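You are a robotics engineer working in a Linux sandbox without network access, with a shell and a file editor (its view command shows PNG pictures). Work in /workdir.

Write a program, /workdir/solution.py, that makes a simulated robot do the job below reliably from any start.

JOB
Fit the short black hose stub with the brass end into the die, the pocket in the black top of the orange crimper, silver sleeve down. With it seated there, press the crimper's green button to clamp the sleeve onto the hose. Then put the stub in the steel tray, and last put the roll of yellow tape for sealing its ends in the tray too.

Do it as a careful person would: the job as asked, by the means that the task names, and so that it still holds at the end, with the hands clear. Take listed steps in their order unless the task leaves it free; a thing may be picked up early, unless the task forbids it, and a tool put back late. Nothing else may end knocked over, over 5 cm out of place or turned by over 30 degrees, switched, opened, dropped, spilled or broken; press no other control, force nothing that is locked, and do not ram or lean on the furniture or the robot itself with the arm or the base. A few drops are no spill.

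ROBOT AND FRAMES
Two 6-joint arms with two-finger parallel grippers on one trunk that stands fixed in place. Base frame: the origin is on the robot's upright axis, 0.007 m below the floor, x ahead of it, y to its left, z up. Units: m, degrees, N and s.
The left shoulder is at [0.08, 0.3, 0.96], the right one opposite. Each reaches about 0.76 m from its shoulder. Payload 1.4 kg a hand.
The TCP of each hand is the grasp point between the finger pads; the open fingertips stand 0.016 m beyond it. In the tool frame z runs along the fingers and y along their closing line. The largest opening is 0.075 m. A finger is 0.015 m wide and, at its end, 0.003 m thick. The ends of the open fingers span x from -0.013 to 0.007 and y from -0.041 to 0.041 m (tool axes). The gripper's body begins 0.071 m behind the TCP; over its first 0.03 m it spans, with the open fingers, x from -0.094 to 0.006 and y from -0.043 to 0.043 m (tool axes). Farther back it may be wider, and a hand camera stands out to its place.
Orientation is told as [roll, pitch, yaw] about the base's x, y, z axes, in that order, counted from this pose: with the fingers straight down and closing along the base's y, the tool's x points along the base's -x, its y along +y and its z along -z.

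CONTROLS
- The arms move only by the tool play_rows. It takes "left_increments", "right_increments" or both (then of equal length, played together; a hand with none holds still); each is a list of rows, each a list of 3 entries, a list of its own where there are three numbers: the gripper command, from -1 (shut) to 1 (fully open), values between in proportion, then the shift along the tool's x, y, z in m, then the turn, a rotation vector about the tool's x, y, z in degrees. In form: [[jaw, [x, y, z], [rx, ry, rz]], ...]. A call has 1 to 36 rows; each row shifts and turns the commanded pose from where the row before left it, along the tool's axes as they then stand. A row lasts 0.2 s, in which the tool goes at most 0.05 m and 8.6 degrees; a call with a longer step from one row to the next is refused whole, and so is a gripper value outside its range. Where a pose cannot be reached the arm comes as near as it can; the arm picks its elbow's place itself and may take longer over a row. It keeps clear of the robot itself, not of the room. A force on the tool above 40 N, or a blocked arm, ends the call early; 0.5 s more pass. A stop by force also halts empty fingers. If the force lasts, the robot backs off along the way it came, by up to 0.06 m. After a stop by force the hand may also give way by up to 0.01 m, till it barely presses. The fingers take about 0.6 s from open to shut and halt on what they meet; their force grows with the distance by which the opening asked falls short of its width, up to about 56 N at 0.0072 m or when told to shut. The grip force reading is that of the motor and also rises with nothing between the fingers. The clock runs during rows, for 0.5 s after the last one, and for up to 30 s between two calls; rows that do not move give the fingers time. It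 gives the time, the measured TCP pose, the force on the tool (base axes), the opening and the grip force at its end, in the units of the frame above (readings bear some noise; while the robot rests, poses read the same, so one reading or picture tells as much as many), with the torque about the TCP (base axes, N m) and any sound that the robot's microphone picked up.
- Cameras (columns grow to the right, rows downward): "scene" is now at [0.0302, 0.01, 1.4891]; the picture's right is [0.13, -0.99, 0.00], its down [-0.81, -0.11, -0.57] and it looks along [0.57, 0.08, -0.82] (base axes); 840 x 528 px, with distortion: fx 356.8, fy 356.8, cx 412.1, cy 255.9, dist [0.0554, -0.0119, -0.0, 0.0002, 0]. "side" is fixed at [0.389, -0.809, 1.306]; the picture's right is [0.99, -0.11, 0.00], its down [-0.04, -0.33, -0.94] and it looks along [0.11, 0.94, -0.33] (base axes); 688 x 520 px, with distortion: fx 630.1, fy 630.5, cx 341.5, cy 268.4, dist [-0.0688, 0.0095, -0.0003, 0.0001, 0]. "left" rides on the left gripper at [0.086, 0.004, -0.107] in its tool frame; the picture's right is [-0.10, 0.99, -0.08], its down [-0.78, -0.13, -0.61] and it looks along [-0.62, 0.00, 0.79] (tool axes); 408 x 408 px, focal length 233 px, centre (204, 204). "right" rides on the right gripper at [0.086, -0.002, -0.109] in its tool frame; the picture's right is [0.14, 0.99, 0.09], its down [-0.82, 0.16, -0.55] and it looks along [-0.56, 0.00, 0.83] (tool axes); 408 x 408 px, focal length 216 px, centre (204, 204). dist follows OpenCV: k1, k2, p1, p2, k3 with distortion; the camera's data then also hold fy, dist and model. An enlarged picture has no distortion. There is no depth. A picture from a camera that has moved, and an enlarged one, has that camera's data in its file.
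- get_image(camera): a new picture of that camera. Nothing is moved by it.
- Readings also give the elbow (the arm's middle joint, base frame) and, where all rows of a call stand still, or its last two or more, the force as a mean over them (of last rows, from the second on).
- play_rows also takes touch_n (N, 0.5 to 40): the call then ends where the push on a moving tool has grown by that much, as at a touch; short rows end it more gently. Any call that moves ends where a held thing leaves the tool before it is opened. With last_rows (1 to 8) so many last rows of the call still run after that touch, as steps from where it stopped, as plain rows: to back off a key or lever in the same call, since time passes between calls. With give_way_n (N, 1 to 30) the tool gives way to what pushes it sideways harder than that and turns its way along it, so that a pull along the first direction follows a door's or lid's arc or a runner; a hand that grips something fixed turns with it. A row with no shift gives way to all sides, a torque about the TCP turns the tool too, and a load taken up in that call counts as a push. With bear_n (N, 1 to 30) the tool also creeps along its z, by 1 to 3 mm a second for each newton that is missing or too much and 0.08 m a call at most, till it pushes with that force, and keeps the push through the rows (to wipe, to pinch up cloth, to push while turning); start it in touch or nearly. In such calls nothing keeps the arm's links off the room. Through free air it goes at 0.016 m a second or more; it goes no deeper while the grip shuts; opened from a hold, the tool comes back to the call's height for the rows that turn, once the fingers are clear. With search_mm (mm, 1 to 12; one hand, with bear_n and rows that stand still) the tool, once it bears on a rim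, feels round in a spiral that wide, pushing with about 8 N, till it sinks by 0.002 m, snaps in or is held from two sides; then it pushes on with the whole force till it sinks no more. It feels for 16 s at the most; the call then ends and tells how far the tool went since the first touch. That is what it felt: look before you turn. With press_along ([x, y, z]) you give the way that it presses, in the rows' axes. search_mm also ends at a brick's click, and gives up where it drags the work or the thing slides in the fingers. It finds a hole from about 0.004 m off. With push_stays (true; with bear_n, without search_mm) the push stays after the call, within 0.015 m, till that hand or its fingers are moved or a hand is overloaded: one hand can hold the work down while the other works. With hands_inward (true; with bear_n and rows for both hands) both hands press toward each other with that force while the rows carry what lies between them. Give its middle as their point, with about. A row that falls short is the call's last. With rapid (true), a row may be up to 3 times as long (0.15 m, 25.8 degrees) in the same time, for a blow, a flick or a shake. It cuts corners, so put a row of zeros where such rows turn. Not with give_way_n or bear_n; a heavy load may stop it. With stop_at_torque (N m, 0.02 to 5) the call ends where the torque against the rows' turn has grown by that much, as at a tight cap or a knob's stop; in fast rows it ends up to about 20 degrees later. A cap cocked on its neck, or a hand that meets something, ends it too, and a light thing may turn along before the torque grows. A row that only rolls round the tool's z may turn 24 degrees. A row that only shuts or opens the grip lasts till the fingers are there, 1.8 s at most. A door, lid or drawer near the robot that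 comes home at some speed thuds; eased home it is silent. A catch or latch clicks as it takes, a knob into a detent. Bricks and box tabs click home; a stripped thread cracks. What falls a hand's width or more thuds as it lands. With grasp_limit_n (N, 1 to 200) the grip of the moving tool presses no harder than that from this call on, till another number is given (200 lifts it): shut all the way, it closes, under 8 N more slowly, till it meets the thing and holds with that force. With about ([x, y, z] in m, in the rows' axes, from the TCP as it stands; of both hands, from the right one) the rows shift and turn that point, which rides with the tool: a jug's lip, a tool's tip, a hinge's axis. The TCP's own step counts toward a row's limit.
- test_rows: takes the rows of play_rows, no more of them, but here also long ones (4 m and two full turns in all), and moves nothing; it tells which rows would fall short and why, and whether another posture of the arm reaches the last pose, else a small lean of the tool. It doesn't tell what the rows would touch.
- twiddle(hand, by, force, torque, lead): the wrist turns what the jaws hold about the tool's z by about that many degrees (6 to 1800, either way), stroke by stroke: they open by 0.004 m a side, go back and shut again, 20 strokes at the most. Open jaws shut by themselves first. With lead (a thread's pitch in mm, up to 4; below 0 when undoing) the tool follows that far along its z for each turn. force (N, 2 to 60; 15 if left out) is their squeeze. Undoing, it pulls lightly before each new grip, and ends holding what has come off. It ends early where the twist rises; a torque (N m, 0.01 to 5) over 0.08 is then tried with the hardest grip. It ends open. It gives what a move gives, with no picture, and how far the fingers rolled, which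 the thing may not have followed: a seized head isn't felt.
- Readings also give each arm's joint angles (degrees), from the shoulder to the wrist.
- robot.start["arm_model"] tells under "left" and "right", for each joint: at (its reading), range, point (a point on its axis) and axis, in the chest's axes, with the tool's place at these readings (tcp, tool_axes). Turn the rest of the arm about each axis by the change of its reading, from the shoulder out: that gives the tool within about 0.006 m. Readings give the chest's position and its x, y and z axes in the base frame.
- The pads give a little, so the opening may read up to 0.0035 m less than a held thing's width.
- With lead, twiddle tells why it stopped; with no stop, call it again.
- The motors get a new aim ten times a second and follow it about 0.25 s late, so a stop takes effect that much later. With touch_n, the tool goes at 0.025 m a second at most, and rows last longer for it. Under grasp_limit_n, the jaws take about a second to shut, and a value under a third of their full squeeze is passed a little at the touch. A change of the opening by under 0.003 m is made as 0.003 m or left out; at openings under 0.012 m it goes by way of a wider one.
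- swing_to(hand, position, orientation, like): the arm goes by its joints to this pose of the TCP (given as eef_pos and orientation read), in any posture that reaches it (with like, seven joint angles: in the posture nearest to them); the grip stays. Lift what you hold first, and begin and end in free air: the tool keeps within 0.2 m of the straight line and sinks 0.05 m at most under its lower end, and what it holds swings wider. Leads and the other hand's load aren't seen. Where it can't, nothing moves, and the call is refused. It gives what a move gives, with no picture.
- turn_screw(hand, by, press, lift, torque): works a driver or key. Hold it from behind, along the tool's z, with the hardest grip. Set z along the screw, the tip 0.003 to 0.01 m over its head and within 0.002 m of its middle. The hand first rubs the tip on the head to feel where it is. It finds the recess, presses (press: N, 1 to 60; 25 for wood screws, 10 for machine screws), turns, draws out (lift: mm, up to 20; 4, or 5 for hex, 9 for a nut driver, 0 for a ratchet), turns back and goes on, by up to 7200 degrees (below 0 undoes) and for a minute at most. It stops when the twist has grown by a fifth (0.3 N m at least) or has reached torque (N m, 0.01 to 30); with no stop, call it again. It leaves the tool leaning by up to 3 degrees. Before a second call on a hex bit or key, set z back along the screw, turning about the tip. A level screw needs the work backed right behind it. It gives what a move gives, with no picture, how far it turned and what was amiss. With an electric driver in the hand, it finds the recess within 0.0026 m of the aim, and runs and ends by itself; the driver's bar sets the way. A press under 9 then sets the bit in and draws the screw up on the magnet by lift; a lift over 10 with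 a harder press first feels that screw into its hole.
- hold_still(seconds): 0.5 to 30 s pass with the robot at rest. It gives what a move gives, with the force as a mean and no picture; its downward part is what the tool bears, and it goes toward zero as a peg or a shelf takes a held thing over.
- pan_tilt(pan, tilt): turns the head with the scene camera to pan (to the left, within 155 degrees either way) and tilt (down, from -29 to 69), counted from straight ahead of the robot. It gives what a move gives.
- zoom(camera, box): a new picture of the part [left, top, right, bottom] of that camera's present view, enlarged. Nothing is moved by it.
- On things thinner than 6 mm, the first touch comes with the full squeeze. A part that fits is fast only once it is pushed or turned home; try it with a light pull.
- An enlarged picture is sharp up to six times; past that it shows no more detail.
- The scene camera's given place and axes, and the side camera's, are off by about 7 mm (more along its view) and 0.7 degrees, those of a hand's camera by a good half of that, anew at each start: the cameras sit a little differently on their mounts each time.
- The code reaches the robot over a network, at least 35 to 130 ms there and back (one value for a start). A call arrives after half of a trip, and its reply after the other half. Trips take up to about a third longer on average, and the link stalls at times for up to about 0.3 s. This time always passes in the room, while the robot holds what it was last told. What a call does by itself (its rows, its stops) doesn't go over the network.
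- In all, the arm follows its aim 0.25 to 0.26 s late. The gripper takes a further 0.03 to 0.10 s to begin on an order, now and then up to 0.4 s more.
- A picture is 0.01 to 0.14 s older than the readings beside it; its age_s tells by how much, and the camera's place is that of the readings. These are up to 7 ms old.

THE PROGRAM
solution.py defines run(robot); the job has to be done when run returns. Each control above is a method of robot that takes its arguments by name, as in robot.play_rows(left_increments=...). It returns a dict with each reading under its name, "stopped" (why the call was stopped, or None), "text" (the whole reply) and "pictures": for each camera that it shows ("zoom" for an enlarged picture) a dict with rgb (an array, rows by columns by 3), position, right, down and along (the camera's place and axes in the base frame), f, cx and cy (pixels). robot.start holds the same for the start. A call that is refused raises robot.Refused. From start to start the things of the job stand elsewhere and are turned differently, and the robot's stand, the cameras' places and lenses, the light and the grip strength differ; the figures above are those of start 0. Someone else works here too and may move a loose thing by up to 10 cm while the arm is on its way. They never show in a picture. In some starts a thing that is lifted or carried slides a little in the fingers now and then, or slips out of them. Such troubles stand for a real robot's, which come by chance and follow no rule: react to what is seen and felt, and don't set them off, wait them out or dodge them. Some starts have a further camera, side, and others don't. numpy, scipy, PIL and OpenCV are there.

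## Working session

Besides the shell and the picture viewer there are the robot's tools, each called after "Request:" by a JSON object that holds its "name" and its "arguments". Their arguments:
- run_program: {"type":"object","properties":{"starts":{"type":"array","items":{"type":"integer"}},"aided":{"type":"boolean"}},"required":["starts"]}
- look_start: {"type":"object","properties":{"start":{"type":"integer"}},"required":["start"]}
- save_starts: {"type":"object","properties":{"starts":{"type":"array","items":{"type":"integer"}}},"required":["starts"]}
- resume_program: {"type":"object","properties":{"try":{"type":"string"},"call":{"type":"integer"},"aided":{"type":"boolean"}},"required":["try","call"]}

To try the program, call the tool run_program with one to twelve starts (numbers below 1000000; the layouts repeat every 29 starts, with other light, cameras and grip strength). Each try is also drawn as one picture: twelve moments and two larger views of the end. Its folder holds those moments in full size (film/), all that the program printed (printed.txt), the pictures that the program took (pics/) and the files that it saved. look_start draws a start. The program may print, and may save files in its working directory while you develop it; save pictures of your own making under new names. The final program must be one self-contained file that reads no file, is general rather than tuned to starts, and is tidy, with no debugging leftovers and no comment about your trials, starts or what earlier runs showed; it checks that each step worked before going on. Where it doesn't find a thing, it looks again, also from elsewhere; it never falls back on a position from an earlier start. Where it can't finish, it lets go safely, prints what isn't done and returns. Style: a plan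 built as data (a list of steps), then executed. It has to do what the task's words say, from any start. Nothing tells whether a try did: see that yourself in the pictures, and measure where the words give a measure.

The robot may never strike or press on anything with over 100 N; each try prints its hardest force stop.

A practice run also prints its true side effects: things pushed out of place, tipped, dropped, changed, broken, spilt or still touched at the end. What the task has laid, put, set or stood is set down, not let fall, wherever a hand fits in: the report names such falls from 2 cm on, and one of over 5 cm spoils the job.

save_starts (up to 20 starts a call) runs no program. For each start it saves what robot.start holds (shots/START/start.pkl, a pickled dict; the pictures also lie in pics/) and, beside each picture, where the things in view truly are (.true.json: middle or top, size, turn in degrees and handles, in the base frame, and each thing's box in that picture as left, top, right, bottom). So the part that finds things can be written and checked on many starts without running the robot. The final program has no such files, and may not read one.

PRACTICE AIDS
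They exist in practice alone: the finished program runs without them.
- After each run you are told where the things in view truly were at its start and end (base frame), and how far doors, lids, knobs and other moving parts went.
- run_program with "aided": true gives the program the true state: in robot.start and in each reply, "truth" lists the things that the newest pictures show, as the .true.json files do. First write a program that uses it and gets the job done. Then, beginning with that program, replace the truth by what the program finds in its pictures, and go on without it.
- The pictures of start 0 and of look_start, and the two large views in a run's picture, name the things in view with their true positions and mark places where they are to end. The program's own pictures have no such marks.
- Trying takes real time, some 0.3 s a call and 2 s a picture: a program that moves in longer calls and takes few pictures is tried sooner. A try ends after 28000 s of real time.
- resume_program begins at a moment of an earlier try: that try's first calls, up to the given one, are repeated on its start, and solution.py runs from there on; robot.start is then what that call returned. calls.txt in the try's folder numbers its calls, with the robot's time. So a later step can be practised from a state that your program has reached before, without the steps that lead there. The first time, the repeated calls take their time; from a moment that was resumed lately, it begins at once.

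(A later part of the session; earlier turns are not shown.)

View /workdir/runs/035_start24/film.png

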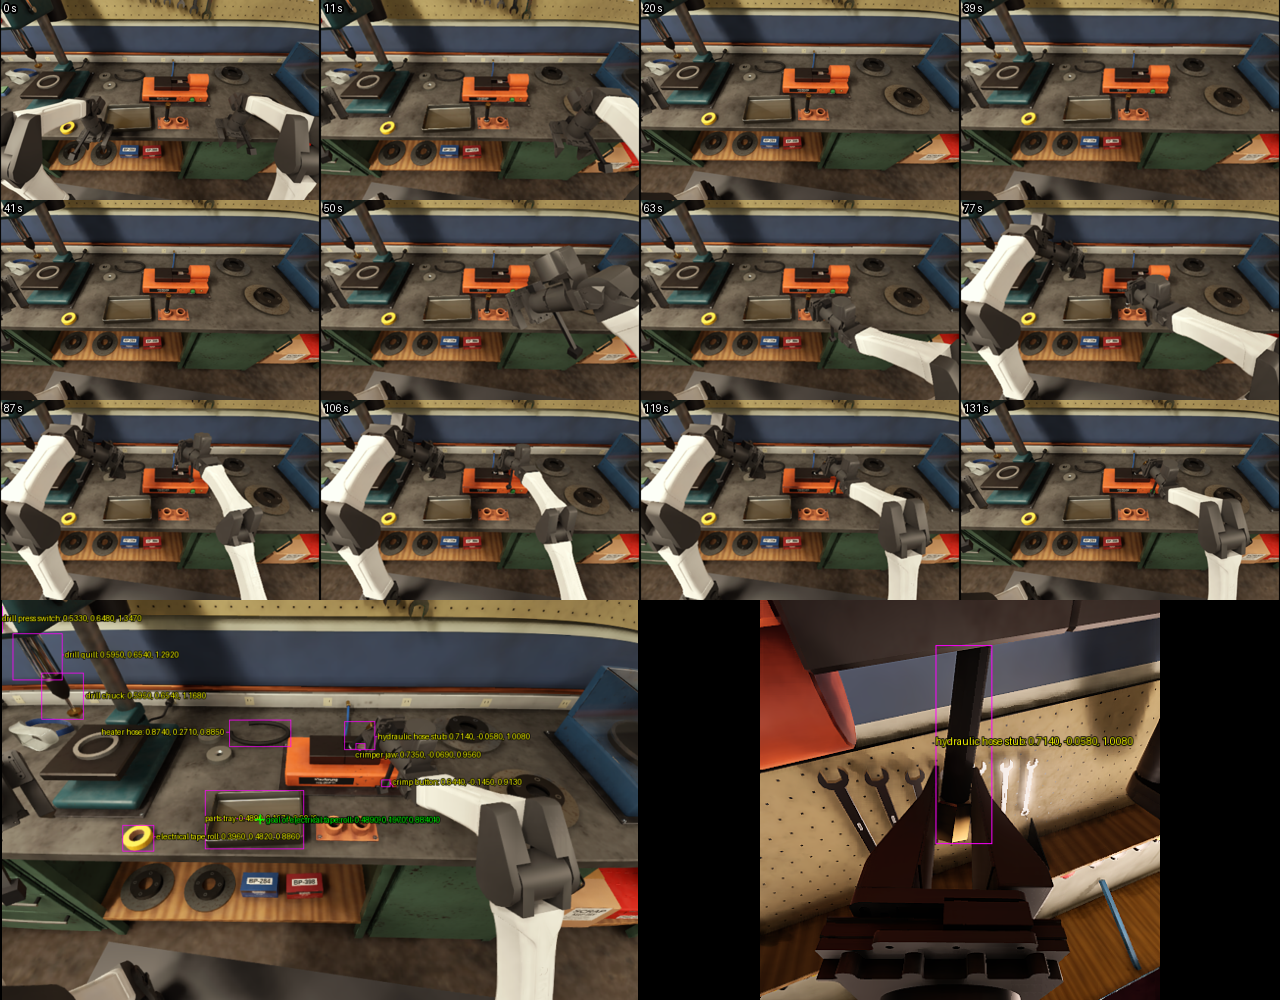

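```bash
cd /workdir && cat src/h_job.py
```

```text
# ----------------------------------------------------------------------- job

USUAL_BENCH_HEIGHT = 0.88
HEAD_AIMS = [(8, 48), (-15, 44), (30, 46), (8, 36)]
SIGHTING_POSES = {
    "right": [((-0.33, -0.10, 0.24), 35, 0), ((-0.25, -0.14, 0.24), 65, 0), ((-0.30, -0.20, 0.26), 50, 20)],
    "left": [((-0.29, 0.25, 0.24), 35, -35), ((-0.20, 0.24, 0.25), 55, -50), ((-0.28, 0.30, 0.28), 45, -45)],
}
WATCHING_POSES = [((-0.20, 0.27, 0.25), 50, -55), ((-0.25, 0.27, 0.27), 45, -45)]
WAITING_POSES = {"right": ((-0.20, -0.14, 0.19), 60, -10), "left": ((-0.22, 0.50, 0.19), 60, 10)}
TRAY_MATCH, CRIMPER_MATCH = 0.39, 0.55
FAINT = 0.8    # share of a thing's matching score that will do where it is expected


class Job:
    """The robot and what it knows of the bench."""

    def __init__(self, robot):
        self.link = Link(robot)
        self.head = Head(self.link)
        self.left, self.right = self.arms = Arm(self.link, "left"), Arm(self.link, "right")
        self.crimper = self.holder = self.tray = self.drill_press = None
        self.lying = {STUB: None, TAPE: None}
        self.first_view = None   # the picture of the bench before anything was touched
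        self.tray_view = None    # the picture in which the tray was last found
        self.watch = None        # correction of the left camera's pose while it watches the die
        self.blocked = []        # spots on the bench where a load could not be set down
        self.press = None        # pose of the hand that holds the button in
        STUB.sleeve_radius = SLEEVE_RADIUS

    @property
    def bench(self):
        return self.crimper.p[2]

    def other(self, arm):
        return self.right if arm is self.left else self.left

    def carrier(self):
        return next((arm for arm in self.arms if arm.holds()), None)

    def free_arms(self):
        return [arm for arm in self.arms if not arm.holds()]

    def crimper_corners(self):
        return self.crimper.out(np.vstack([part.corners for part in CRIMPER]))

    def sockets(self):
        """The floors of the die and of the holder's cups."""
        cups = [self.holder.out([0, y, 0.005]) for y in CUP_PLACES if self.holder is not None]
        return [self.crimper.out(UP * DIE_FLOOR), *cups]

    def beside_crimper(self, arm, point, pitch, yaw):
        """A pose given in the crimper's frame, drawn toward the arm till it is in reach."""
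        pose = self.crimper @ Pose(point, tool_axes(pitch, yaw))
        for _ in range(40):
            if arm.spare_reach(pose) > 0.02:
                return pose
            pose = pose.shifted(0.01 * unit(flat(arm.base - pose.p)))
        raise Trouble(f"the {arm.hand} arm cannot come near the crimper")

    def room(self, without=None):
        boxes = [(self.crimper, part.corners.min(0), part.corners.max(0)) for part in CRIMPER[:4]]
        boxes += [(self.holder, *corners) for corners in HOLDER_BOXES]
        boxes += [(pose, kind.shape.min(0), kind.shape.max(0))
                  for kind, pose in self.lying.items() if kind is not without]
        x, y = TRAY_HALF
        for low, high in (((-x, -y), (x, 0.004 - y)), ((-x, y - 0.004), (x, y)),
                          ((-x, -y), (0.004 - x, y)), ((x - 0.004, -y), (x, y))):
            boxes.append((self.tray, [*low, 0], [*high, TRAY_RIM]))
        if self.drill_press is not None:
            boxes.append((self.crimper, *self.drill_press))
        return Room(self.bench, [box for box in boxes if box[0] is not None])

    def move(self, arm, goal):
        if arm is self.left:
            self.watch = None
        move(arm, self.room(), goal)

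    def park(self, *arms):
        for arm in arms:
            if norm(arm.pose().p - parked(arm).p) > 0.04:
                self.move(arm, parked(arm))


def round_arm(arm, outward, reach, height, pitch):
    """A pose that points away from the arm's base, swung outward from straight ahead."""
    yaw = outward * arm.side
    return Pose(arm.base + rot("z", yaw) @ [reach, 0, height], tool_axes(pitch, yaw))


def parked(arm):
    return round_arm(arm, 45, 0.28, 0.16, 45)


def stub_ends(stub):
    return along_stub(stub, np.array([0, STUB_LENGTH]))


# ------------------------------------------------------------ steps: set-up

def check_hand_cameras(job):
    for arm in job.arms:
        now = arm.pose()
        arm.travel(Pose([min(now.p[0], 0.3), now.p[1], max(now.p[2], 1.0)], now.R))
        best = 0.3
        for outward, pitch in ((0, 80), (-20, 95), (0, 60)):
            arm.travel(round_arm(arm, outward, 0.32, 0.2, pitch))
            tips = [[0.007, y, z] for y in (-0.045, 0.045) for z in (FINGERTIP, -0.03)]
            view = arm.look(arm.pose().out(tips), 0.08)
            view.pose = arm.given_mount
            mount, fit = fit_mount(view, arm.opening())
            if fit > best:
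                arm.mount, best = mount, fit
            if best > 0.5:
                break
        arm.travel(parked(arm))


def find_crimper(job):
    for aim in HEAD_AIMS:
        job.crimper = guess_crimper(job.head.turn_to(*aim), USUAL_BENCH_HEIGHT)
        if job.crimper is None:
            continue
        view = job.head.look(job.crimper_corners(), 0.06)
        if align_to_crimper(view, job.crimper, 0.06, 5.0) > CRIMPER_MATCH:
            seen = view.given @ view.pose.inverse() @ job.crimper
            level = Pose(seen.p, rot("z", bearing(seen.R[:, 0])))
            job.head.correction = view.given.inverse() @ level @ job.crimper.inverse() @ view.pose
            job.crimper = level
            return
    raise Trouble("the crimper is not to be seen")


def calibrate_arms(job):
    for arm in job.arms:
        for place in SIGHTING_POSES[arm.hand]:
            if len(arm.sightings) < 2:
                arm.travel(job.beside_crimper(arm, *place))
                view = arm.look(job.crimper_corners())
                if align_to_crimper(view, job.crimper, 0.02, 5.0) > CRIMPER_MATCH:
                    arm.learn(view, job.crimper.out(UP * DIE_FLOOR))
        arm.travel(parked(arm))
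        if not arm.sightings:
            raise Trouble(f"the {arm.hand} hand's camera does not make out the crimper")


# ----------------------------------------------------- steps: finding things

def overviews(job):
    """Pictures of the bench with the arms out of the way: as the head stands, then with it turned."""
    job.park(*job.free_arms())
    home = job.head.aim
    yield job.head.look()
    for aim in HEAD_AIMS[1:]:
        view = job.head.turn_to(*aim)
        job.head.turn_to(*home)
        yield view


def locate_tray(job):
    for view in overviews(job):
        job.drill_press = job.drill_press or find_drill_press(view, job.crimper)
        guess = guess_tray(view, job.crimper)
        tray, score = fit_tray(job.head.look(square(guess.p, 0.16)), guess)
        if score > TRAY_MATCH:
            job.tray, job.tray_view, job.first_view = tray, view, job.first_view or view
            return
    raise Trouble("the tray is not to be seen")


def locate_tape(job):
    job.lying[TAPE] = None
    for view in overviews(job):
        tape, score = find_tape(view, job.bench)
        if score > TAPE.match / 2:
            tape, (score,) = fit_tape([job.head.look(square(tape.p, 0.06))], tape, [0.004, 0.004, 0.0005], 1.0)
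            if score > TAPE.match:
                job.lying[TAPE] = tape
                return
    raise Trouble("the roll of tape is not to be seen")


def views_of(job, stub):
    """Pictures of a stub's place: by the head, unless the stub points at it, then by each hand from well above."""
    if STUB.shows_in(job.head.whole, stub):
        yield job.head.look(stub_ends(stub), 0.08)
    for arm in sorted(job.arms, key=lambda arm: norm(stub.p - arm.base)):
        offset = along_stub(stub, HOSE_MIDDLE) - arm.base
        reach = np.clip(norm(flat(offset)) - 0.2, 0.25, 0.45)
        job.move(arm, round_arm(arm, bearing(offset) * arm.side, reach, job.bench + 0.25 - arm.base[2], 35))
        view = arm.look(stub_ends(stub), 0.3)
        job.park(arm)
        yield view


def locate_stub(job):
    """Try what looks like the stub, then the sockets in which it may lean toward the head, till two views agree."""
    job.lying[STUB] = None
    for overview in overviews(job):
        leaning = [axis_pose(socket, UP + 1.5 * unit(overview.pose.p - socket)) for socket in job.sockets()]
        for guess in stub_likenesses(overview, job.crimper, job.first_view) + leaning:
            looks = views_of(job, guess)
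            views = [next(looks)]
            likeness, (score,) = fit_stub(views, guess, 0.01, 10.0, bare=True)
            if score < FAINT * STUB.match:
                continue
            for view, agreement in zip(looks, (1.0, FAINT)):
                views.append(view)
                stub, scores = find_stub(views, likeness, job.bench)
                if max(scores) > STUB.match and sorted(scores)[-2] > agreement * STUB.match:
                    job.lying[STUB] = stub
                    return
    raise Trouble("the hose stub is not to be seen")


def survey_bench(job):
    locate_tray(job)
    with contextlib.suppress(Trouble):    # till its turn comes, the roll matters only as an obstacle
        locate_tape(job)
    locate_stub(job)
    if job.holder is None and lean_of(job.lying[STUB]) < 15:
        job.holder = find_holder(job.first_view, job.crimper, job.lying[STUB])


# ------------------------------------------------- taking up and setting down

def shortfall(value, wanted, scale):
    return (max(wanted - value, 0) / scale) ** 2


def awkwardness(arm, pose):
    """A drawback for a wrist that is bent or rolled far, and for a stretched elbow."""
    joints, reach = arm.solve(pose)
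    return (shortfall(-joints[3], -55, 25) + (joints[4] / 60) ** 2 + (joints[5] / 300) ** 2
            + shortfall(reach, 0.028, 0.02))


def resting(pose, points, height):
    """The pose, raised or lowered till the lowest of its points is at that height."""
    return pose.shifted(UP * (height - pose.out(points)[:, 2].min()))


def check_hold(arm):
    if not arm.holds():
        raise Trouble(f"the {arm.kind.name} slipped out of the fingers")


def see_load(arm):
    """Measure how a load sits in the fingers, by the hand's own camera; gives how far it has slid."""
    check_hold(arm)
    kind, hand = arm.kind, arm.pose()
    guess = seen = hand @ arm.load
    view = arm.look(guess.out(kind.shape), 0.25)
    to_beat = FAINT * kind.match if kind.shows_in(view, guess) else np.inf
    for shift, lean in ((0.004, 3.0), (0.012, 12.0)):
        fit, (score,) = kind.fit([view], guess, shift, lean)
        if score > to_beat and norm(flat(fit.into(hand.p))) < FINGERTIP + 0.002:
            seen, to_beat = fit, score + 0.03
    arm.load = hand.inverse() @ seen
    return norm(seen.out(kind.shape) - guess.out(kind.shape)).max()


def close_in(job, arm, kind, goal, opening):
    """Go to a pose planned at a thing, guided by the hand's camera; gives both poses as the arm has found them."""
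    thing, back = job.lying[kind], way_back(job, goal)
    in_die = is_seated(job, thing)
    job.park(job.other(arm))
    arm.grip(opening)
    job.move(arm, goal.shifted(0.06 * back))
    job.lying[kind] = None
    if in_die:
        goal, thing = goal.shifted(arm.offset_at_die), thing.shifted(arm.offset_at_die)
    for distance in (0.045, kind.near, kind.near):
        arm.go(goal.shifted(distance * back), 0.01, 0.004)
        view = arm.look(thing.out(kind.shape), 0.2)
        if not kind.shows_in(view, thing):
            continue
        seen, (score,) = kind.fit([view], thing, 0.006, 0.5 if in_die else 2.0)
        shift = seen.out(thing.into(goal.p)) - goal.p
        if in_die:    # with the sleeve hidden, the picture does not tell the distance
            ray = unit(along_stub(seen, BRASS_START) - view.pose.p)
            shift -= ray * (shift @ ray)
        if score < FAINT * kind.match or norm(shift) > 0.025:
            arm.slide(goal.shifted(0.06 * back))
            raise Trouble(f"the {kind.name} is no longer where it was")
        goal, thing = goal.shifted(shift), thing.shifted(shift)
        arm.go(goal.shifted(distance * back), 0.01, 0.003)
        if distance == kind.near and norm(shift) < 0.007:
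            break
    arm.slide(goal, 0.006)
    return goal, thing


def take(job, arm, kind, grasp):
    """Grip a thing and lift it."""
    grasp, thing = close_in(job, arm, kind, grasp, kind.opening)
    if not kind.gripped[0] < arm.grip(0, kind.force) < kind.gripped[1]:
        let_go(job, arm, kind.opening)
        raise Trouble(f"the fingers missed the {kind.name}")
    arm.kind, arm.load = kind, arm.pose().inverse() @ thing
    arm.follow([raised(arm, grasp, rise, thing.p) for rise in np.arange(0.01, 0.071, 0.01)])
    see_load(arm)


def take_with_either_hand(job, kind, plan_grasp, left_handicap=0.0):
    """Take a thing with the hand that has the better grasp."""
    grasps = {arm: plan_grasp(job, arm) for arm in job.arms}
    arm = min(job.arms, key=lambda arm: grasps[arm].cost + left_handicap * (arm is job.left))
    if grasps[arm].pose is None:
        job.lying[kind] = None
        raise Trouble(f"the {kind.name} is out of reach")
    take(job, arm, kind, grasps[arm].pose)


def tilted_into_reach(arm, pose, pivot, spare):
    """The pose, tilted back about a point till the arm has that much reach to spare."""
    for tilt in range(25):
        back = turn(-tilt * rot("z", arm.facing(pivot))[:, 1])
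        tilted = Pose(pivot + back @ (pose.p - pivot), back @ pose.R)
        joints, reach = arm.solve(tilted)
        if reach > spare and joints[3] < JOINT_HIGH[3] - 2:
            return tilted
    return pose


def raised(arm, pose, rise, pivot):
    """The pose lifted without stretching the elbow further, as the readings drift when it is nearly straight."""
    spare = np.clip(arm.solve(pose)[1] - 0.002, 0.002, 0.03)
    return tilted_into_reach(arm, pose.shifted(UP * rise), pivot + UP * rise, spare)


def way_back(job, pose):
    """The direction in which a hand leaves what it has held: backward, and near the bench also upward."""
    return unit(UP * (pose.p[2] < job.bench + 0.06) - pose.R[:, 2])


def let_go(job, arm, opening):
    """Hand the load's weight over, open the fingers and draw them back."""
    arm.load = None
    arm.stay()
    arm.slide(arm.aimed())
    arm.grip(opening)
    arm.slide(arm.aimed().shifted(0.06 * way_back(job, arm.aimed())), 0.012)


def plan_place(job, arm, kind, load, area, half, drawback):
    """A hand's pose in which its load rests on a level area with these half sides."""
    points = load.out(kind.shape)
    hand = Pose(points.mean(0), kind.resting_axes(load)).inverse()
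    lowest = np.vstack([fingertips(kind.width), points])

    def option(x, y, heading, roll, incline):
        axes = rot("z", heading) @ rot("y", incline * 7) @ rot("x", roll * kind.roll)
        pose = resting(area @ Pose([x, y, 0], axes) @ hand, lowest, area.p[2])
        inset = (half - np.abs(area.into(pose.out(points))[:, :2])).min()
< truncated lines 358-494 >
...= stub_grasp(around, pitch, level, beyond)
        seated = over_die(job, hand.inverse(), DIE_FLOOR)
        at_die = (lean_of(seated @ hand.inverse()) / 4) ** 2 + shortfall(room.leeway(shapes, seated).min(), 0.7, 0.3)
        unusual = ((pitch - GRASP_PITCH) / 14) ** 2 + ((level - GRASP_LEVEL) / 0.02) ** 2
        return job.lying[STUB] @ hand, grasp_drawback(job, arm, hand, beyond) + at_die + unusual

    return choose_pose(arm, room, shapes, option, [(-200, 200), (60, 98), (0.085, 0.11), (0, 0.009)])


def plan_stub_grasp(job, arm):
    """Any good grasp on the hose."""
    def option(around, pitch, level, beyond):
        pitch += np.copysign(40, pitch)
        hand = stub_grasp(around, pitch, level, beyond)
        return job.lying[STUB] @ hand, (grasp_drawback(job, arm, hand, beyond)
                                        + ((abs(pitch) - 90) / 25) ** 2 + ((level - 0.08) / 0.03) ** 2)

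    bounds = [(-200, 200), (-100, 100), (0.052, 0.112), (0, 0.011)]
    return choose_pose(arm, job.room(STUB), hand_shapes(STUB.opening), option, bounds, -0.5)


def hardship(taker, stub):
    """A drawback for a lying stub that this arm cannot well take with its camera toward the sleeve."""
    pose = stub @ stub_grasp(bearing(-stub.R.T @ UP), 90, GRASP_LEVEL, 0.006)
    return np.sqrt(awkwardness(taker, pose) + shortfall(taker.spare_reach(pose), 0.05, 0.015))


def turn_stub_over(job, arm, taker):
    """Lay the stub on the bench so that the taker gets a good grasp of it."""
    lay_on_bench(job, arm, functools.partial(hardship, taker))
    locate_stub(job)


def over_die(job, load, height):
    """The pose that holds the stub upright over the die, the hand turned out of the head's view."""
    arm = job.right
    foot = job.crimper.out(UP * height)
    spare = 0.73 - arm.distance_to(foot)
    foot = foot + np.clip(spare / 6, -0.002, 0) * job.crimper.R[:, 0]
    axes = tool_axes(GRASP_PITCH, arm.facing(foot) + np.clip(spare * 500, 0, 15))
    axes = turn_between(axes @ load.R[:, 2], UP) @ axes
    return tilted_into_reach(arm, Pose(foot - axes @ load.p, axes), foot, 0.002)


def suits_die(job, arm):
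    """Whether a hand holds the stub so that it can seat it."""
    if arm is not job.right or arm.load.R[0, 2] > -0.6:
        return False
    pose = over_die(job, arm.load, DIE_FLOOR)
    return arm.spare_reach(pose) > -0.002 and job.room().leeway(hand_shapes(STUB.opening), pose).min() > 0


def pick_up_stub(job):
    for _ in range(5):
        arm = job.carrier()
        if arm is not None and suits_die(job, arm):
            return
        if arm is not None:
            turn_stub_over(job, arm, job.right)
        if job.lying[STUB] is None:
            survey_bench(job)
        grasp = plan_die_grasp(job, job.right).pose
        if grasp is None:
            take_with_either_hand(job, STUB, plan_stub_grasp, left_handicap=5.0)
        else:
            take(job, job.right, STUB, grasp)
    raise Trouble("no grasp suits the die")


def watch_die(job):
    """Set the left hand's camera up as a second view of the die."""
    for place in WATCHING_POSES:
        if job.watch is None:
            job.move(job.left, job.beside_crimper(job.left, *place))
            view = job.left.look(job.crimper_corners())
            if align_to_crimper(view, job.crimper, 0.006, 1.5) > CRIMPER_MATCH:
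                job.watch = view.given.inverse() @ view.pose
    if job.watch is None:
        raise Trouble("the left hand's camera does not make out the crimper")


def watch_stub(job, guess):
    """The pose of the stub at the die, from the head's and the left hand's cameras."""
    aside = job.left.look(stub_ends(guess), 0.1)
    aside.pose = aside.given @ job.watch
    views = [job.head.look(stub_ends(guess), 0.06), aside]
    for view in views:
        hide_hand(view, job.right)
    for shift, lean in ((0.006, 3.0), (0.015, 8.0)):
        stub, scores = fit_stub(views, guess, shift, lean)
        if np.mean(scores) > STUB.match:
            return stub
    raise Trouble("the stub is not to be made out at the die")


def is_seated(job, stub):
    foot = job.crimper.into(stub.p)
    return np.abs(foot[:2]).max() < 0.01 and abs(foot[2] - DIE_FLOOR) < 0.006


def seat_stub(job):
    arm = job.right

    def lower_to(height):
        aim = over_die(job, arm.load, height)
        foot = aim.out(arm.load.p)
        if height > DIE_RIM:
            arm.go(aim, 0.008)
        else:
            arm.slide(aim, 0.005)
        check_hold(arm)
        stub = watch_stub(job, arm.pose() @ arm.load)
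        arm.load = arm.pose().inverse() @ stub
        return stub.p - foot

    try:
        watch_die(job)
        see_load(arm)
        job.move(arm, over_die(job, arm.load, DIE_RIM + 0.045))
        see_load(arm)
        gripped = along_stub(arm.load, GRASP_LEVEL)
        for height, tolerance in ((DIE_RIM + 0.03, 0.008), (DIE_RIM + 0.008, 0.0022)):
            for _ in range(5):
                if norm(flat(lower_to(height))) < tolerance:
                    break
        if lower_to(DIE_RIM - 0.016)[2] > 0.011:
            raise Trouble("the sleeve caught on the die's edge")
        for depth in (0.006, 0.01):
            lower_to(DIE_FLOOR - depth)
            if is_seated(job, arm.pose() @ arm.load):
                job.lying[STUB] = arm.pose() @ arm.load
                arm.offset_at_die = arm.pose().out(gripped) - along_stub(job.lying[STUB], GRASP_LEVEL)
                let_go(job, arm, STUB.opening)
                return
        raise Trouble("the stub did not go home in the die")
    finally:
        if arm.holds():
            foot = arm.aimed().out(arm.load.p)
            arm.slide(raised(arm, arm.aimed(), max(job.bench + DIE_RIM + 0.045 - foot[2], 0), foot), 0.01)


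def check_seat(job):
    expected, job.lying[STUB] = job.lying[STUB], None
    stub = watch_stub(job, expected)
    job.lying[STUB] = stub
    if not is_seated(job, stub) or lean_of(stub) > 5:
        raise Trouble("the stub does not stand straight in the die")


# --------------------------------------------------------- steps: the button

SHUT_TIP = np.array([0.001, 0.0, FINGERTIP])
CLAMPING_TRAVEL = 0.009


def face_button(job):
    """Bring the shut fingertips in front of the button."""
    arm, inward = job.right, job.crimper.R[:, 0]
    face = job.crimper.out(BUTTON_FACE + [0.006, 0, 0.002])

    def option(pitch, yaw, roll):
        axes = job.crimper.R @ tool_axes(pitch, yaw) @ rot("z", roll)
        return Pose(face - axes @ SHUT_TIP, axes), ((90 - pitch) / 50) ** 2 + (yaw / 25) ** 2

    job.press = choose_pose(arm, job.room(), hand_shapes(0.0), option, [(45, 80), (-20, 20), (-100, -50)]).pose
    if job.press is None:
        raise Trouble("the button is out of reach")
    arm.grip(0)
    job.move(arm, job.press.shifted(-0.05 * inward))
    arm.go(job.press.shifted(-0.02 * inward))


def press_button(job):
    """Hold the button in till the jaw has been seen to clamp the sleeve."""
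    arm, inward = job.right, job.crimper.R[:, 0]
    die = square(job.crimper.out([0, -0.04, DIE_RIM]), 0.05)
    at_rest = job.head.look(die)

    def clamps(seconds):
        job.link.call("hold_still", seconds=seconds)
        return jaw_travel(at_rest, job.head.look(die), job.crimper) > CLAMPING_TRAVEL

    for depth in (0.002, 0.007, 0.013, 0.02, 0.028):
        free = arm.slide(job.press.shifted(depth * inward), 0.004)
        clamped = clamps(1.0) and clamps(3.0)
        if clamped or not free:
            break
    arm.slide(job.press.shifted(-0.05 * inward), 0.012)
    if not clamped:
        raise Trouble("the jaw did not close on the sleeve")
    STUB.sleeve_radius = CRIMPED_RADIUS


# ----------------------------------------------------------- steps: the tray

def plan_tray_grasp(job, arm):
    """A grasp of the stub, with the cost of laying it in the tray on top."""
    grasp = plan_stub_grasp(job, arm)
    if grasp.pose is None:
        return grasp
    place = plan_tray_place(job, arm, STUB, grasp.pose.inverse() @ job.lying[STUB])
    return Choice(grasp.pose, grasp.cost + min(place.cost, 40))


def take_stub(job):
    """Take the stub; out of the die rather with the right hand, which has measured its way there."""
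    if job.carrier() is None:
        if job.lying[STUB] is None:
            survey_bench(job)
        take_with_either_hand(job, STUB, plan_tray_grasp, left_handicap=6.0 * is_seated(job, job.lying[STUB]))


def lay_stub_in_tray(job):
    if not lay_in_tray(job):
        arm = job.carrier()
        turn_stub_over(job, arm, job.other(arm))
        raise Trouble("the other hand has to take it on")


def see_stub_in_tray(job):
    """The stub's pose if the head's camera shows it flat on the tray's floor, else None."""
    view = job.head.look(square(job.tray.p, 0.16))
    for likeness in stub_likenesses(view, job.crimper, job.first_view):
        foot, top = view.at_height(view.pixels(stub_ends(likeness)), job.bench + TRAY_FLOOR + STUB_RADIUS)
        if abs(norm(top - foot) - STUB_LENGTH) < 0.008:
            stub, (score,) = fit_stub([view], axis_pose(foot, top - foot), [0.004, 0.004, 0.001], 1.0, bare=True)
            if score > STUB.match and in_tray(job, STUB, stub):
                return stub
    return None


def check_stub_in_tray(job):
    locate_tray(job)
    job.lying[STUB] = see_stub_in_tray(job)
    if job.lying[STUB] is None:
        locate_stub(job)
        if not in_tray(job, STUB, job.lying[STUB]):
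            raise Trouble("the stub is not in the tray")


# ----------------------------------------------------------- steps: the tape

TAPE_REACH = 0.645    # farther out, a grasp across the roll would bring the hand's camera down to the bench


def draw_tape_nearer(job, arm):
    """Hook the shut fingertips into the roll's bore and slide it toward the arm."""
    room, tape = job.room(TAPE), job.lying[TAPE]
    length = arm.distance_to(tape.p) - TAPE_REACH + 0.045

    def option(pitch, yaw, roll):
        axes = tool_axes(pitch, arm.facing(tape.p) + yaw) @ rot("z", roll)
        ahead = unit(flat(axes[:, 2]))
        pose = Pose(tape.p + 0.008 * UP + 0.004 * ahead - axes @ SHUT_TIP, axes)
        crowding = shortfall(room.gaps(tape.out(TAPE.shape) - length * ahead).min(), 0.03, 0.015)
        return pose, pose.shifted(-length * ahead), crowding + (pitch / 60) ** 2 + awkwardness(arm, pose)

    hook = choose_pose(arm, room, hand_shapes(0.0), option, [(20, 62), (-35, 35), (-110, 110)]).pose
    if hook is None:
        raise Trouble("the roll is out of reach")
    hook, _ = close_in(job, arm, TAPE, hook, 0.0)
    arm.slide(hook.shifted(-length * unit(flat(hook.R[:, 2]))), 0.006)
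    let_go(job, arm, 0.0)


def bring_tape_in_reach(job):
    if job.carrier() is not None:
        return
    locate_tray(job)
    for _ in range(3):
        locate_tape(job)
        place = job.lying[TAPE].p
        arm = min(job.arms, key=lambda arm: arm.distance_to(place))
        if arm.distance_to(place) < TAPE_REACH:
            return
        draw_tape_nearer(job, arm)
    raise Trouble("the roll does not come nearer")


def plan_tape_grasp(job, arm):
    """A grasp across the roll, with a tilt that will do over the tray as well."""
    room = job.room(TAPE)

    def option(heading, tilt, x, y, heading_in_tray):
        axes = tool_axes(tilt, 0)
        hand = resting(Pose(axes @ [0.002, 0, -0.006], axes), fingertips(FULL_OPENING), 0.0025)
        spot = Pose(job.tray.out([x, y, TRAY_FLOOR]), rot("z", heading_in_tray))
        grasp = job.lying[TAPE] @ Pose(np.zeros(3), rot("z", heading)) @ hand
        crowding = shortfall(room.gaps(spot.out(TAPE.shape)).min(), 0.014, 0.007)
        return grasp, spot @ hand, crowding + (tilt / 80) ** 2 + awkwardness(arm, grasp) + awkwardness(arm, spot @ hand)

    bounds = [(-140, 140), (0, 50), (-0.07, 0.07), (-0.03, 0.03), (-140, 140)]
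    return choose_pose(arm, room, hand_shapes(FULL_OPENING), option, bounds, -0.2)


def pick_up_tape(job):
    if job.carrier() is None:
        take_with_either_hand(job, TAPE, plan_tape_grasp)


def lay_tape_in_tray(job):
    if not lay_in_tray(job):
        lay_on_bench(job, job.carrier())
        raise Trouble("it has to be gripped anew")


def check_tape_in_tray(job):
    locate_tray(job)
    locate_tape(job)
    if not in_tray(job, TAPE, job.lying[TAPE]):
        raise Trouble("the roll is not in the tray")


def clear_hands(job):
    """Set down whatever is still held and bring both hands to the sides."""
    arm = job.carrier()
    if arm is not None:
        lay_on_bench(job, arm)
    job.park(*job.arms)


# ---------------------------------------------------------------------- plan

Step = collections.namedtuple("Step", "name action tries resume")

PLAN = [
    Step("check the hands' cameras", check_hand_cameras, 2, check_hand_cameras),
    Step("find the crimper", find_crimper, 2, find_crimper),
    Step("calibrate the arms", calibrate_arms, 2, calibrate_arms),
    Step("find the tray, the tape and the stub", survey_bench, 2, survey_bench),
    Step("pick up the stub", pick_up_stub, 6, pick_up_stub),
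    Step("seat the stub in the die", seat_stub, 6, pick_up_stub),
    Step("bring the hand to the button", face_button, 4, face_button),
    Step("see that the stub is seated", check_seat, 4, pick_up_stub),
    Step("press the green button", press_button, 3, face_button),
    Step("see that the stub stayed seated", check_seat, 3, pick_up_stub),
    Step("take the clamped stub", take_stub, 6, take_stub),
    Step("lay the stub in the tray", lay_stub_in_tray, 6, take_stub),
    Step("see that the stub is in the tray", check_stub_in_tray, 4, take_stub),
    Step("find the tape and bring it in reach", bring_tape_in_reach, 3, bring_tape_in_reach),
    Step("pick up the tape", pick_up_tape, 7, bring_tape_in_reach),
    Step("lay the tape in the tray", lay_tape_in_tray, 6, bring_tape_in_reach),
    Step("see that the tape is in the tray", check_tape_in_tray, 4, bring_tape_in_reach),
    Step("clear the hands", clear_hands, 3, clear_hands),
]


def execute(job, plan):
    """Do the steps in turn, going back where one fails; gives those that are left undone."""
    actions = [step.action for step in plan]
    failures = collections.Counter()
    index = 0
    while index < len(plan):
        step = plan[index]
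        try:
            step.action(job)
        except (Trouble, ValueError, cv2.error) as trouble:
            print(f"Could not {step.name}: {trouble}.")
            failures[step] += 1
            if failures[step] >= step.tries:
                break
            index = actions.index(step.resume)
        else:
            print(f"Done: {step.name}.")
            index += 1
    return plan[index:]


def run(robot):
    job = Job(robot)
    undone = execute(job, PLAN)
    if undone:
        print("Not done: " + "; ".join(step.name for step in undone) + ".")
        if job.crimper is not None:
            execute(job, PLAN[-1:])
```

```bash
cd /workdir && sed -n 355,497p src/h_job.py
```

```text
        axes = rot("z", heading) @ rot("y", incline * 7) @ rot("x", roll * kind.roll)
        pose = resting(area @ Pose([x, y, 0], axes) @ hand, lowest, area.p[2])
        inset = (half - np.abs(area.into(pose.out(points))[:, :2])).min()
        return pose, (shortfall(inset, 0.022, 0.008) + 0.6 * (roll ** 2 + incline ** 2)
                      + awkwardness(arm, pose) + drawback(pose @ load))

    bounds = [*((0.03 - side, side - 0.03) for side in half), (-200, 200), (-1, 1), (-1, 1)]
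    return choose_pose(arm, job.room(kind), hand_shapes(kind.opening, points), option, bounds, -0.2)


def plan_tray_place(job, arm, kind, load):
    def crowding(thing):
        """Counts against leaving no corner of the tray free."""
        spots = job.tray.out(square(0, np.array([0.068, 0.028, 0])))
        return shortfall(norm(flat(spots[:, None] - thing.out(kind.shape))).min(1).max(), 0.063, 0.02)

    return plan_place(job, arm, kind, load, job.tray.shifted(UP * TRAY_FLOOR), TRAY_HALF, crowding)


def hover_over(job, arm, plan):
    """Carry a load over its place, planning that anew till neither the load nor the tray has moved."""
    job.park(job.other(arm))
    only_hidden = False
    for _ in range(5):
        check_hold(arm)
        place = plan(job, arm, arm.kind, arm.load).pose
        if place is None:
            return None
        job.move(arm, raised(arm, place, 0.07, place.p))
        arm.go(raised(arm, place, 0.05, place.p), 0.01, 0.004)
        if see_load(arm) < 0.007:
            if only_hidden or tray_has_stayed(job.tray_view, job.head.look(), job.tray):
                return place
            job.move(arm, job.beside_crimper(arm, *WAITING_POSES[arm.hand]))
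            only_hidden = follow_tray(job) < 0.008
    raise Trouble(f"the tray or the {arm.kind.name} does not keep still")


def follow_tray(job):
    """Find the tray anew, with what lies in it; gives how far it has moved."""
    contents = [kind for kind, pose in job.lying.items() if pose is not None and in_tray(job, kind, pose)]
    before, corners = job.tray, square(0, np.r_[TRAY_HALF, 0])
    locate_tray(job)
    if job.tray.R[:, 0] @ before.R[:, 0] < 0:
        job.tray = job.tray @ Pose(np.zeros(3), rot("z", 180))
    for kind in contents:
        job.lying[kind] = job.tray @ before.inverse() @ job.lying[kind]
    return norm(job.tray.out(corners) - before.out(corners)).max()


def set_down(job, arm, place):
    """Lower a hovering load till it is borne, and let go if it lies flat."""
    kind, guess = arm.kind, arm.pose() @ arm.load
    view = job.head.look(guess.out(kind.shape), 0.05)
    hide_hand(view, arm)
    seen, (score,) = kind.fit([view], guess, [0.006, 0.006, 0.003], 1.0)
    if score > kind.match:
        place = place.shifted(flat((guess.out(kind.shape) - seen.out(kind.shape)).mean(0)))
    arm.go(raised(arm, place, 0.04, place.p), 0.01, 0.003)
    for height in (0.012, -0.004, -0.009, -0.014, -0.02):
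        before = arm.pose().p[2]
        free = arm.slide(raised(arm, place, height, place.p), 0.005)
        sunk, lag = before - arm.pose().p[2], arm.pose().p[2] - place.p[2] - height
        if not free or lag > (0.012 if sunk > 0.002 else 0.005):
            break
    see_load(arm)
    laid = arm.pose() @ arm.load
    if laid.out(kind.shape)[:, 2].max() > job.bench + kind.resting_height:
        arm.slide(raised(arm, place, 0.07, place.p), 0.012)
        raise Trouble(f"the {kind.name} came down on something")
    let_go(job, arm, kind.opening)
    job.lying[kind] = laid


def plan_bench_place(job, arm, kind, load, drawback):
    """A place on the free strip of the bench in front of the crimper."""
    def drawbacks(pose):
        middle = pose.out(kind.shape).mean(0)
        return (drawback(pose) + 2 * in_tray(job, kind, pose)
                + sum(shortfall(norm(middle - spot), 0.12, 0.03) for spot in job.blocked))

    strip = job.crimper @ Pose([-0.185, 0.13, 0], np.eye(3))
    return plan_place(job, arm, kind, load, strip, np.array([0.09, 0.37]), drawbacks)


def lay_on_bench(job, arm, drawback=lambda pose: 0.0):
    place = hover_over(job, arm, functools.partial(plan_bench_place, drawback=drawback))
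    if place is None:
        raise Trouble("no free place on the bench is in reach")
    try:
        set_down(job, arm, place)
    except Trouble:
        job.blocked.append(place.p)
        raise


def in_tray(job, kind, pose):
    places = job.tray.into(pose.out(kind.shape))
    return np.all(np.abs(places[:, :2]) < TRAY_HALF + 0.005) and places[:, 2].mean() < TRAY_RIM


def lay_in_tray(job):
    """Set the load down in the tray; False if the hand that has it does not reach."""
    arm = job.carrier()
    if arm is None:
        raise Trouble("it slipped out of the fingers")
    place = hover_over(job, arm, plan_tray_place)
    if place is not None:
        set_down(job, arm, place)
    return place is not None


# ------------------------------------------------------------ steps: the die

GRASP_LEVEL = 0.095
GRASP_PITCH = 80.0


def stub_grasp(around, pitch, level, beyond):
    """A hand's pose in the stub's frame; with a pitch below 0 its camera is at the brass end."""
    axes = tool_axes(pitch, around)
    return Pose(UP * level - beyond * axes[:, 2], axes)


def grasp_drawback(job, arm, hand, beyond):
    """Counts against fingers near the bench or the brass, a shallow grip and a camera that sees the stub end on."""
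    stub = job.lying[STUB]
    clearance = (stub @ hand).out(fingertips(STUB.width))[:, 2].min() - stub.out(STUB.shape)[:, 2].min()
    brass = hand.into(UP * BRASS_START)
    broadside = norm(flat(unit(hand.out(arm.mount.p) - UP * HOSE_MIDDLE)))
    return (shortfall(clearance, 0.001, 0.0015) + shortfall(max(brass @ FINGER_BACK, brass[0] + 0.01), 0.026, 0.005)
            + (beyond / 0.006) ** 2 + shortfall(broadside, END_ON + 0.1, 0.25) + awkwardness(arm, stub @ hand))


def plan_die_grasp(job, arm):
    """A grasp in which the stub can go straight on into the die."""
    room, shapes = job.room(STUB), hand_shapes(STUB.opening)

    def option(around, pitch, level, beyond):
        hand = stub_grasp(around, pitch, level, beyond)
        seated = over_die(job, hand.inverse(), DIE_FLOOR)
        at_die = (lean_of(seated @ hand.inverse()) / 4) ** 2 + shortfall(room.leeway(shapes, seated).min(), 0.7, 0.3)
        unusual = ((pitch - GRASP_PITCH) / 14) ** 2 + ((level - GRASP_LEVEL) / 0.02) ** 2
```

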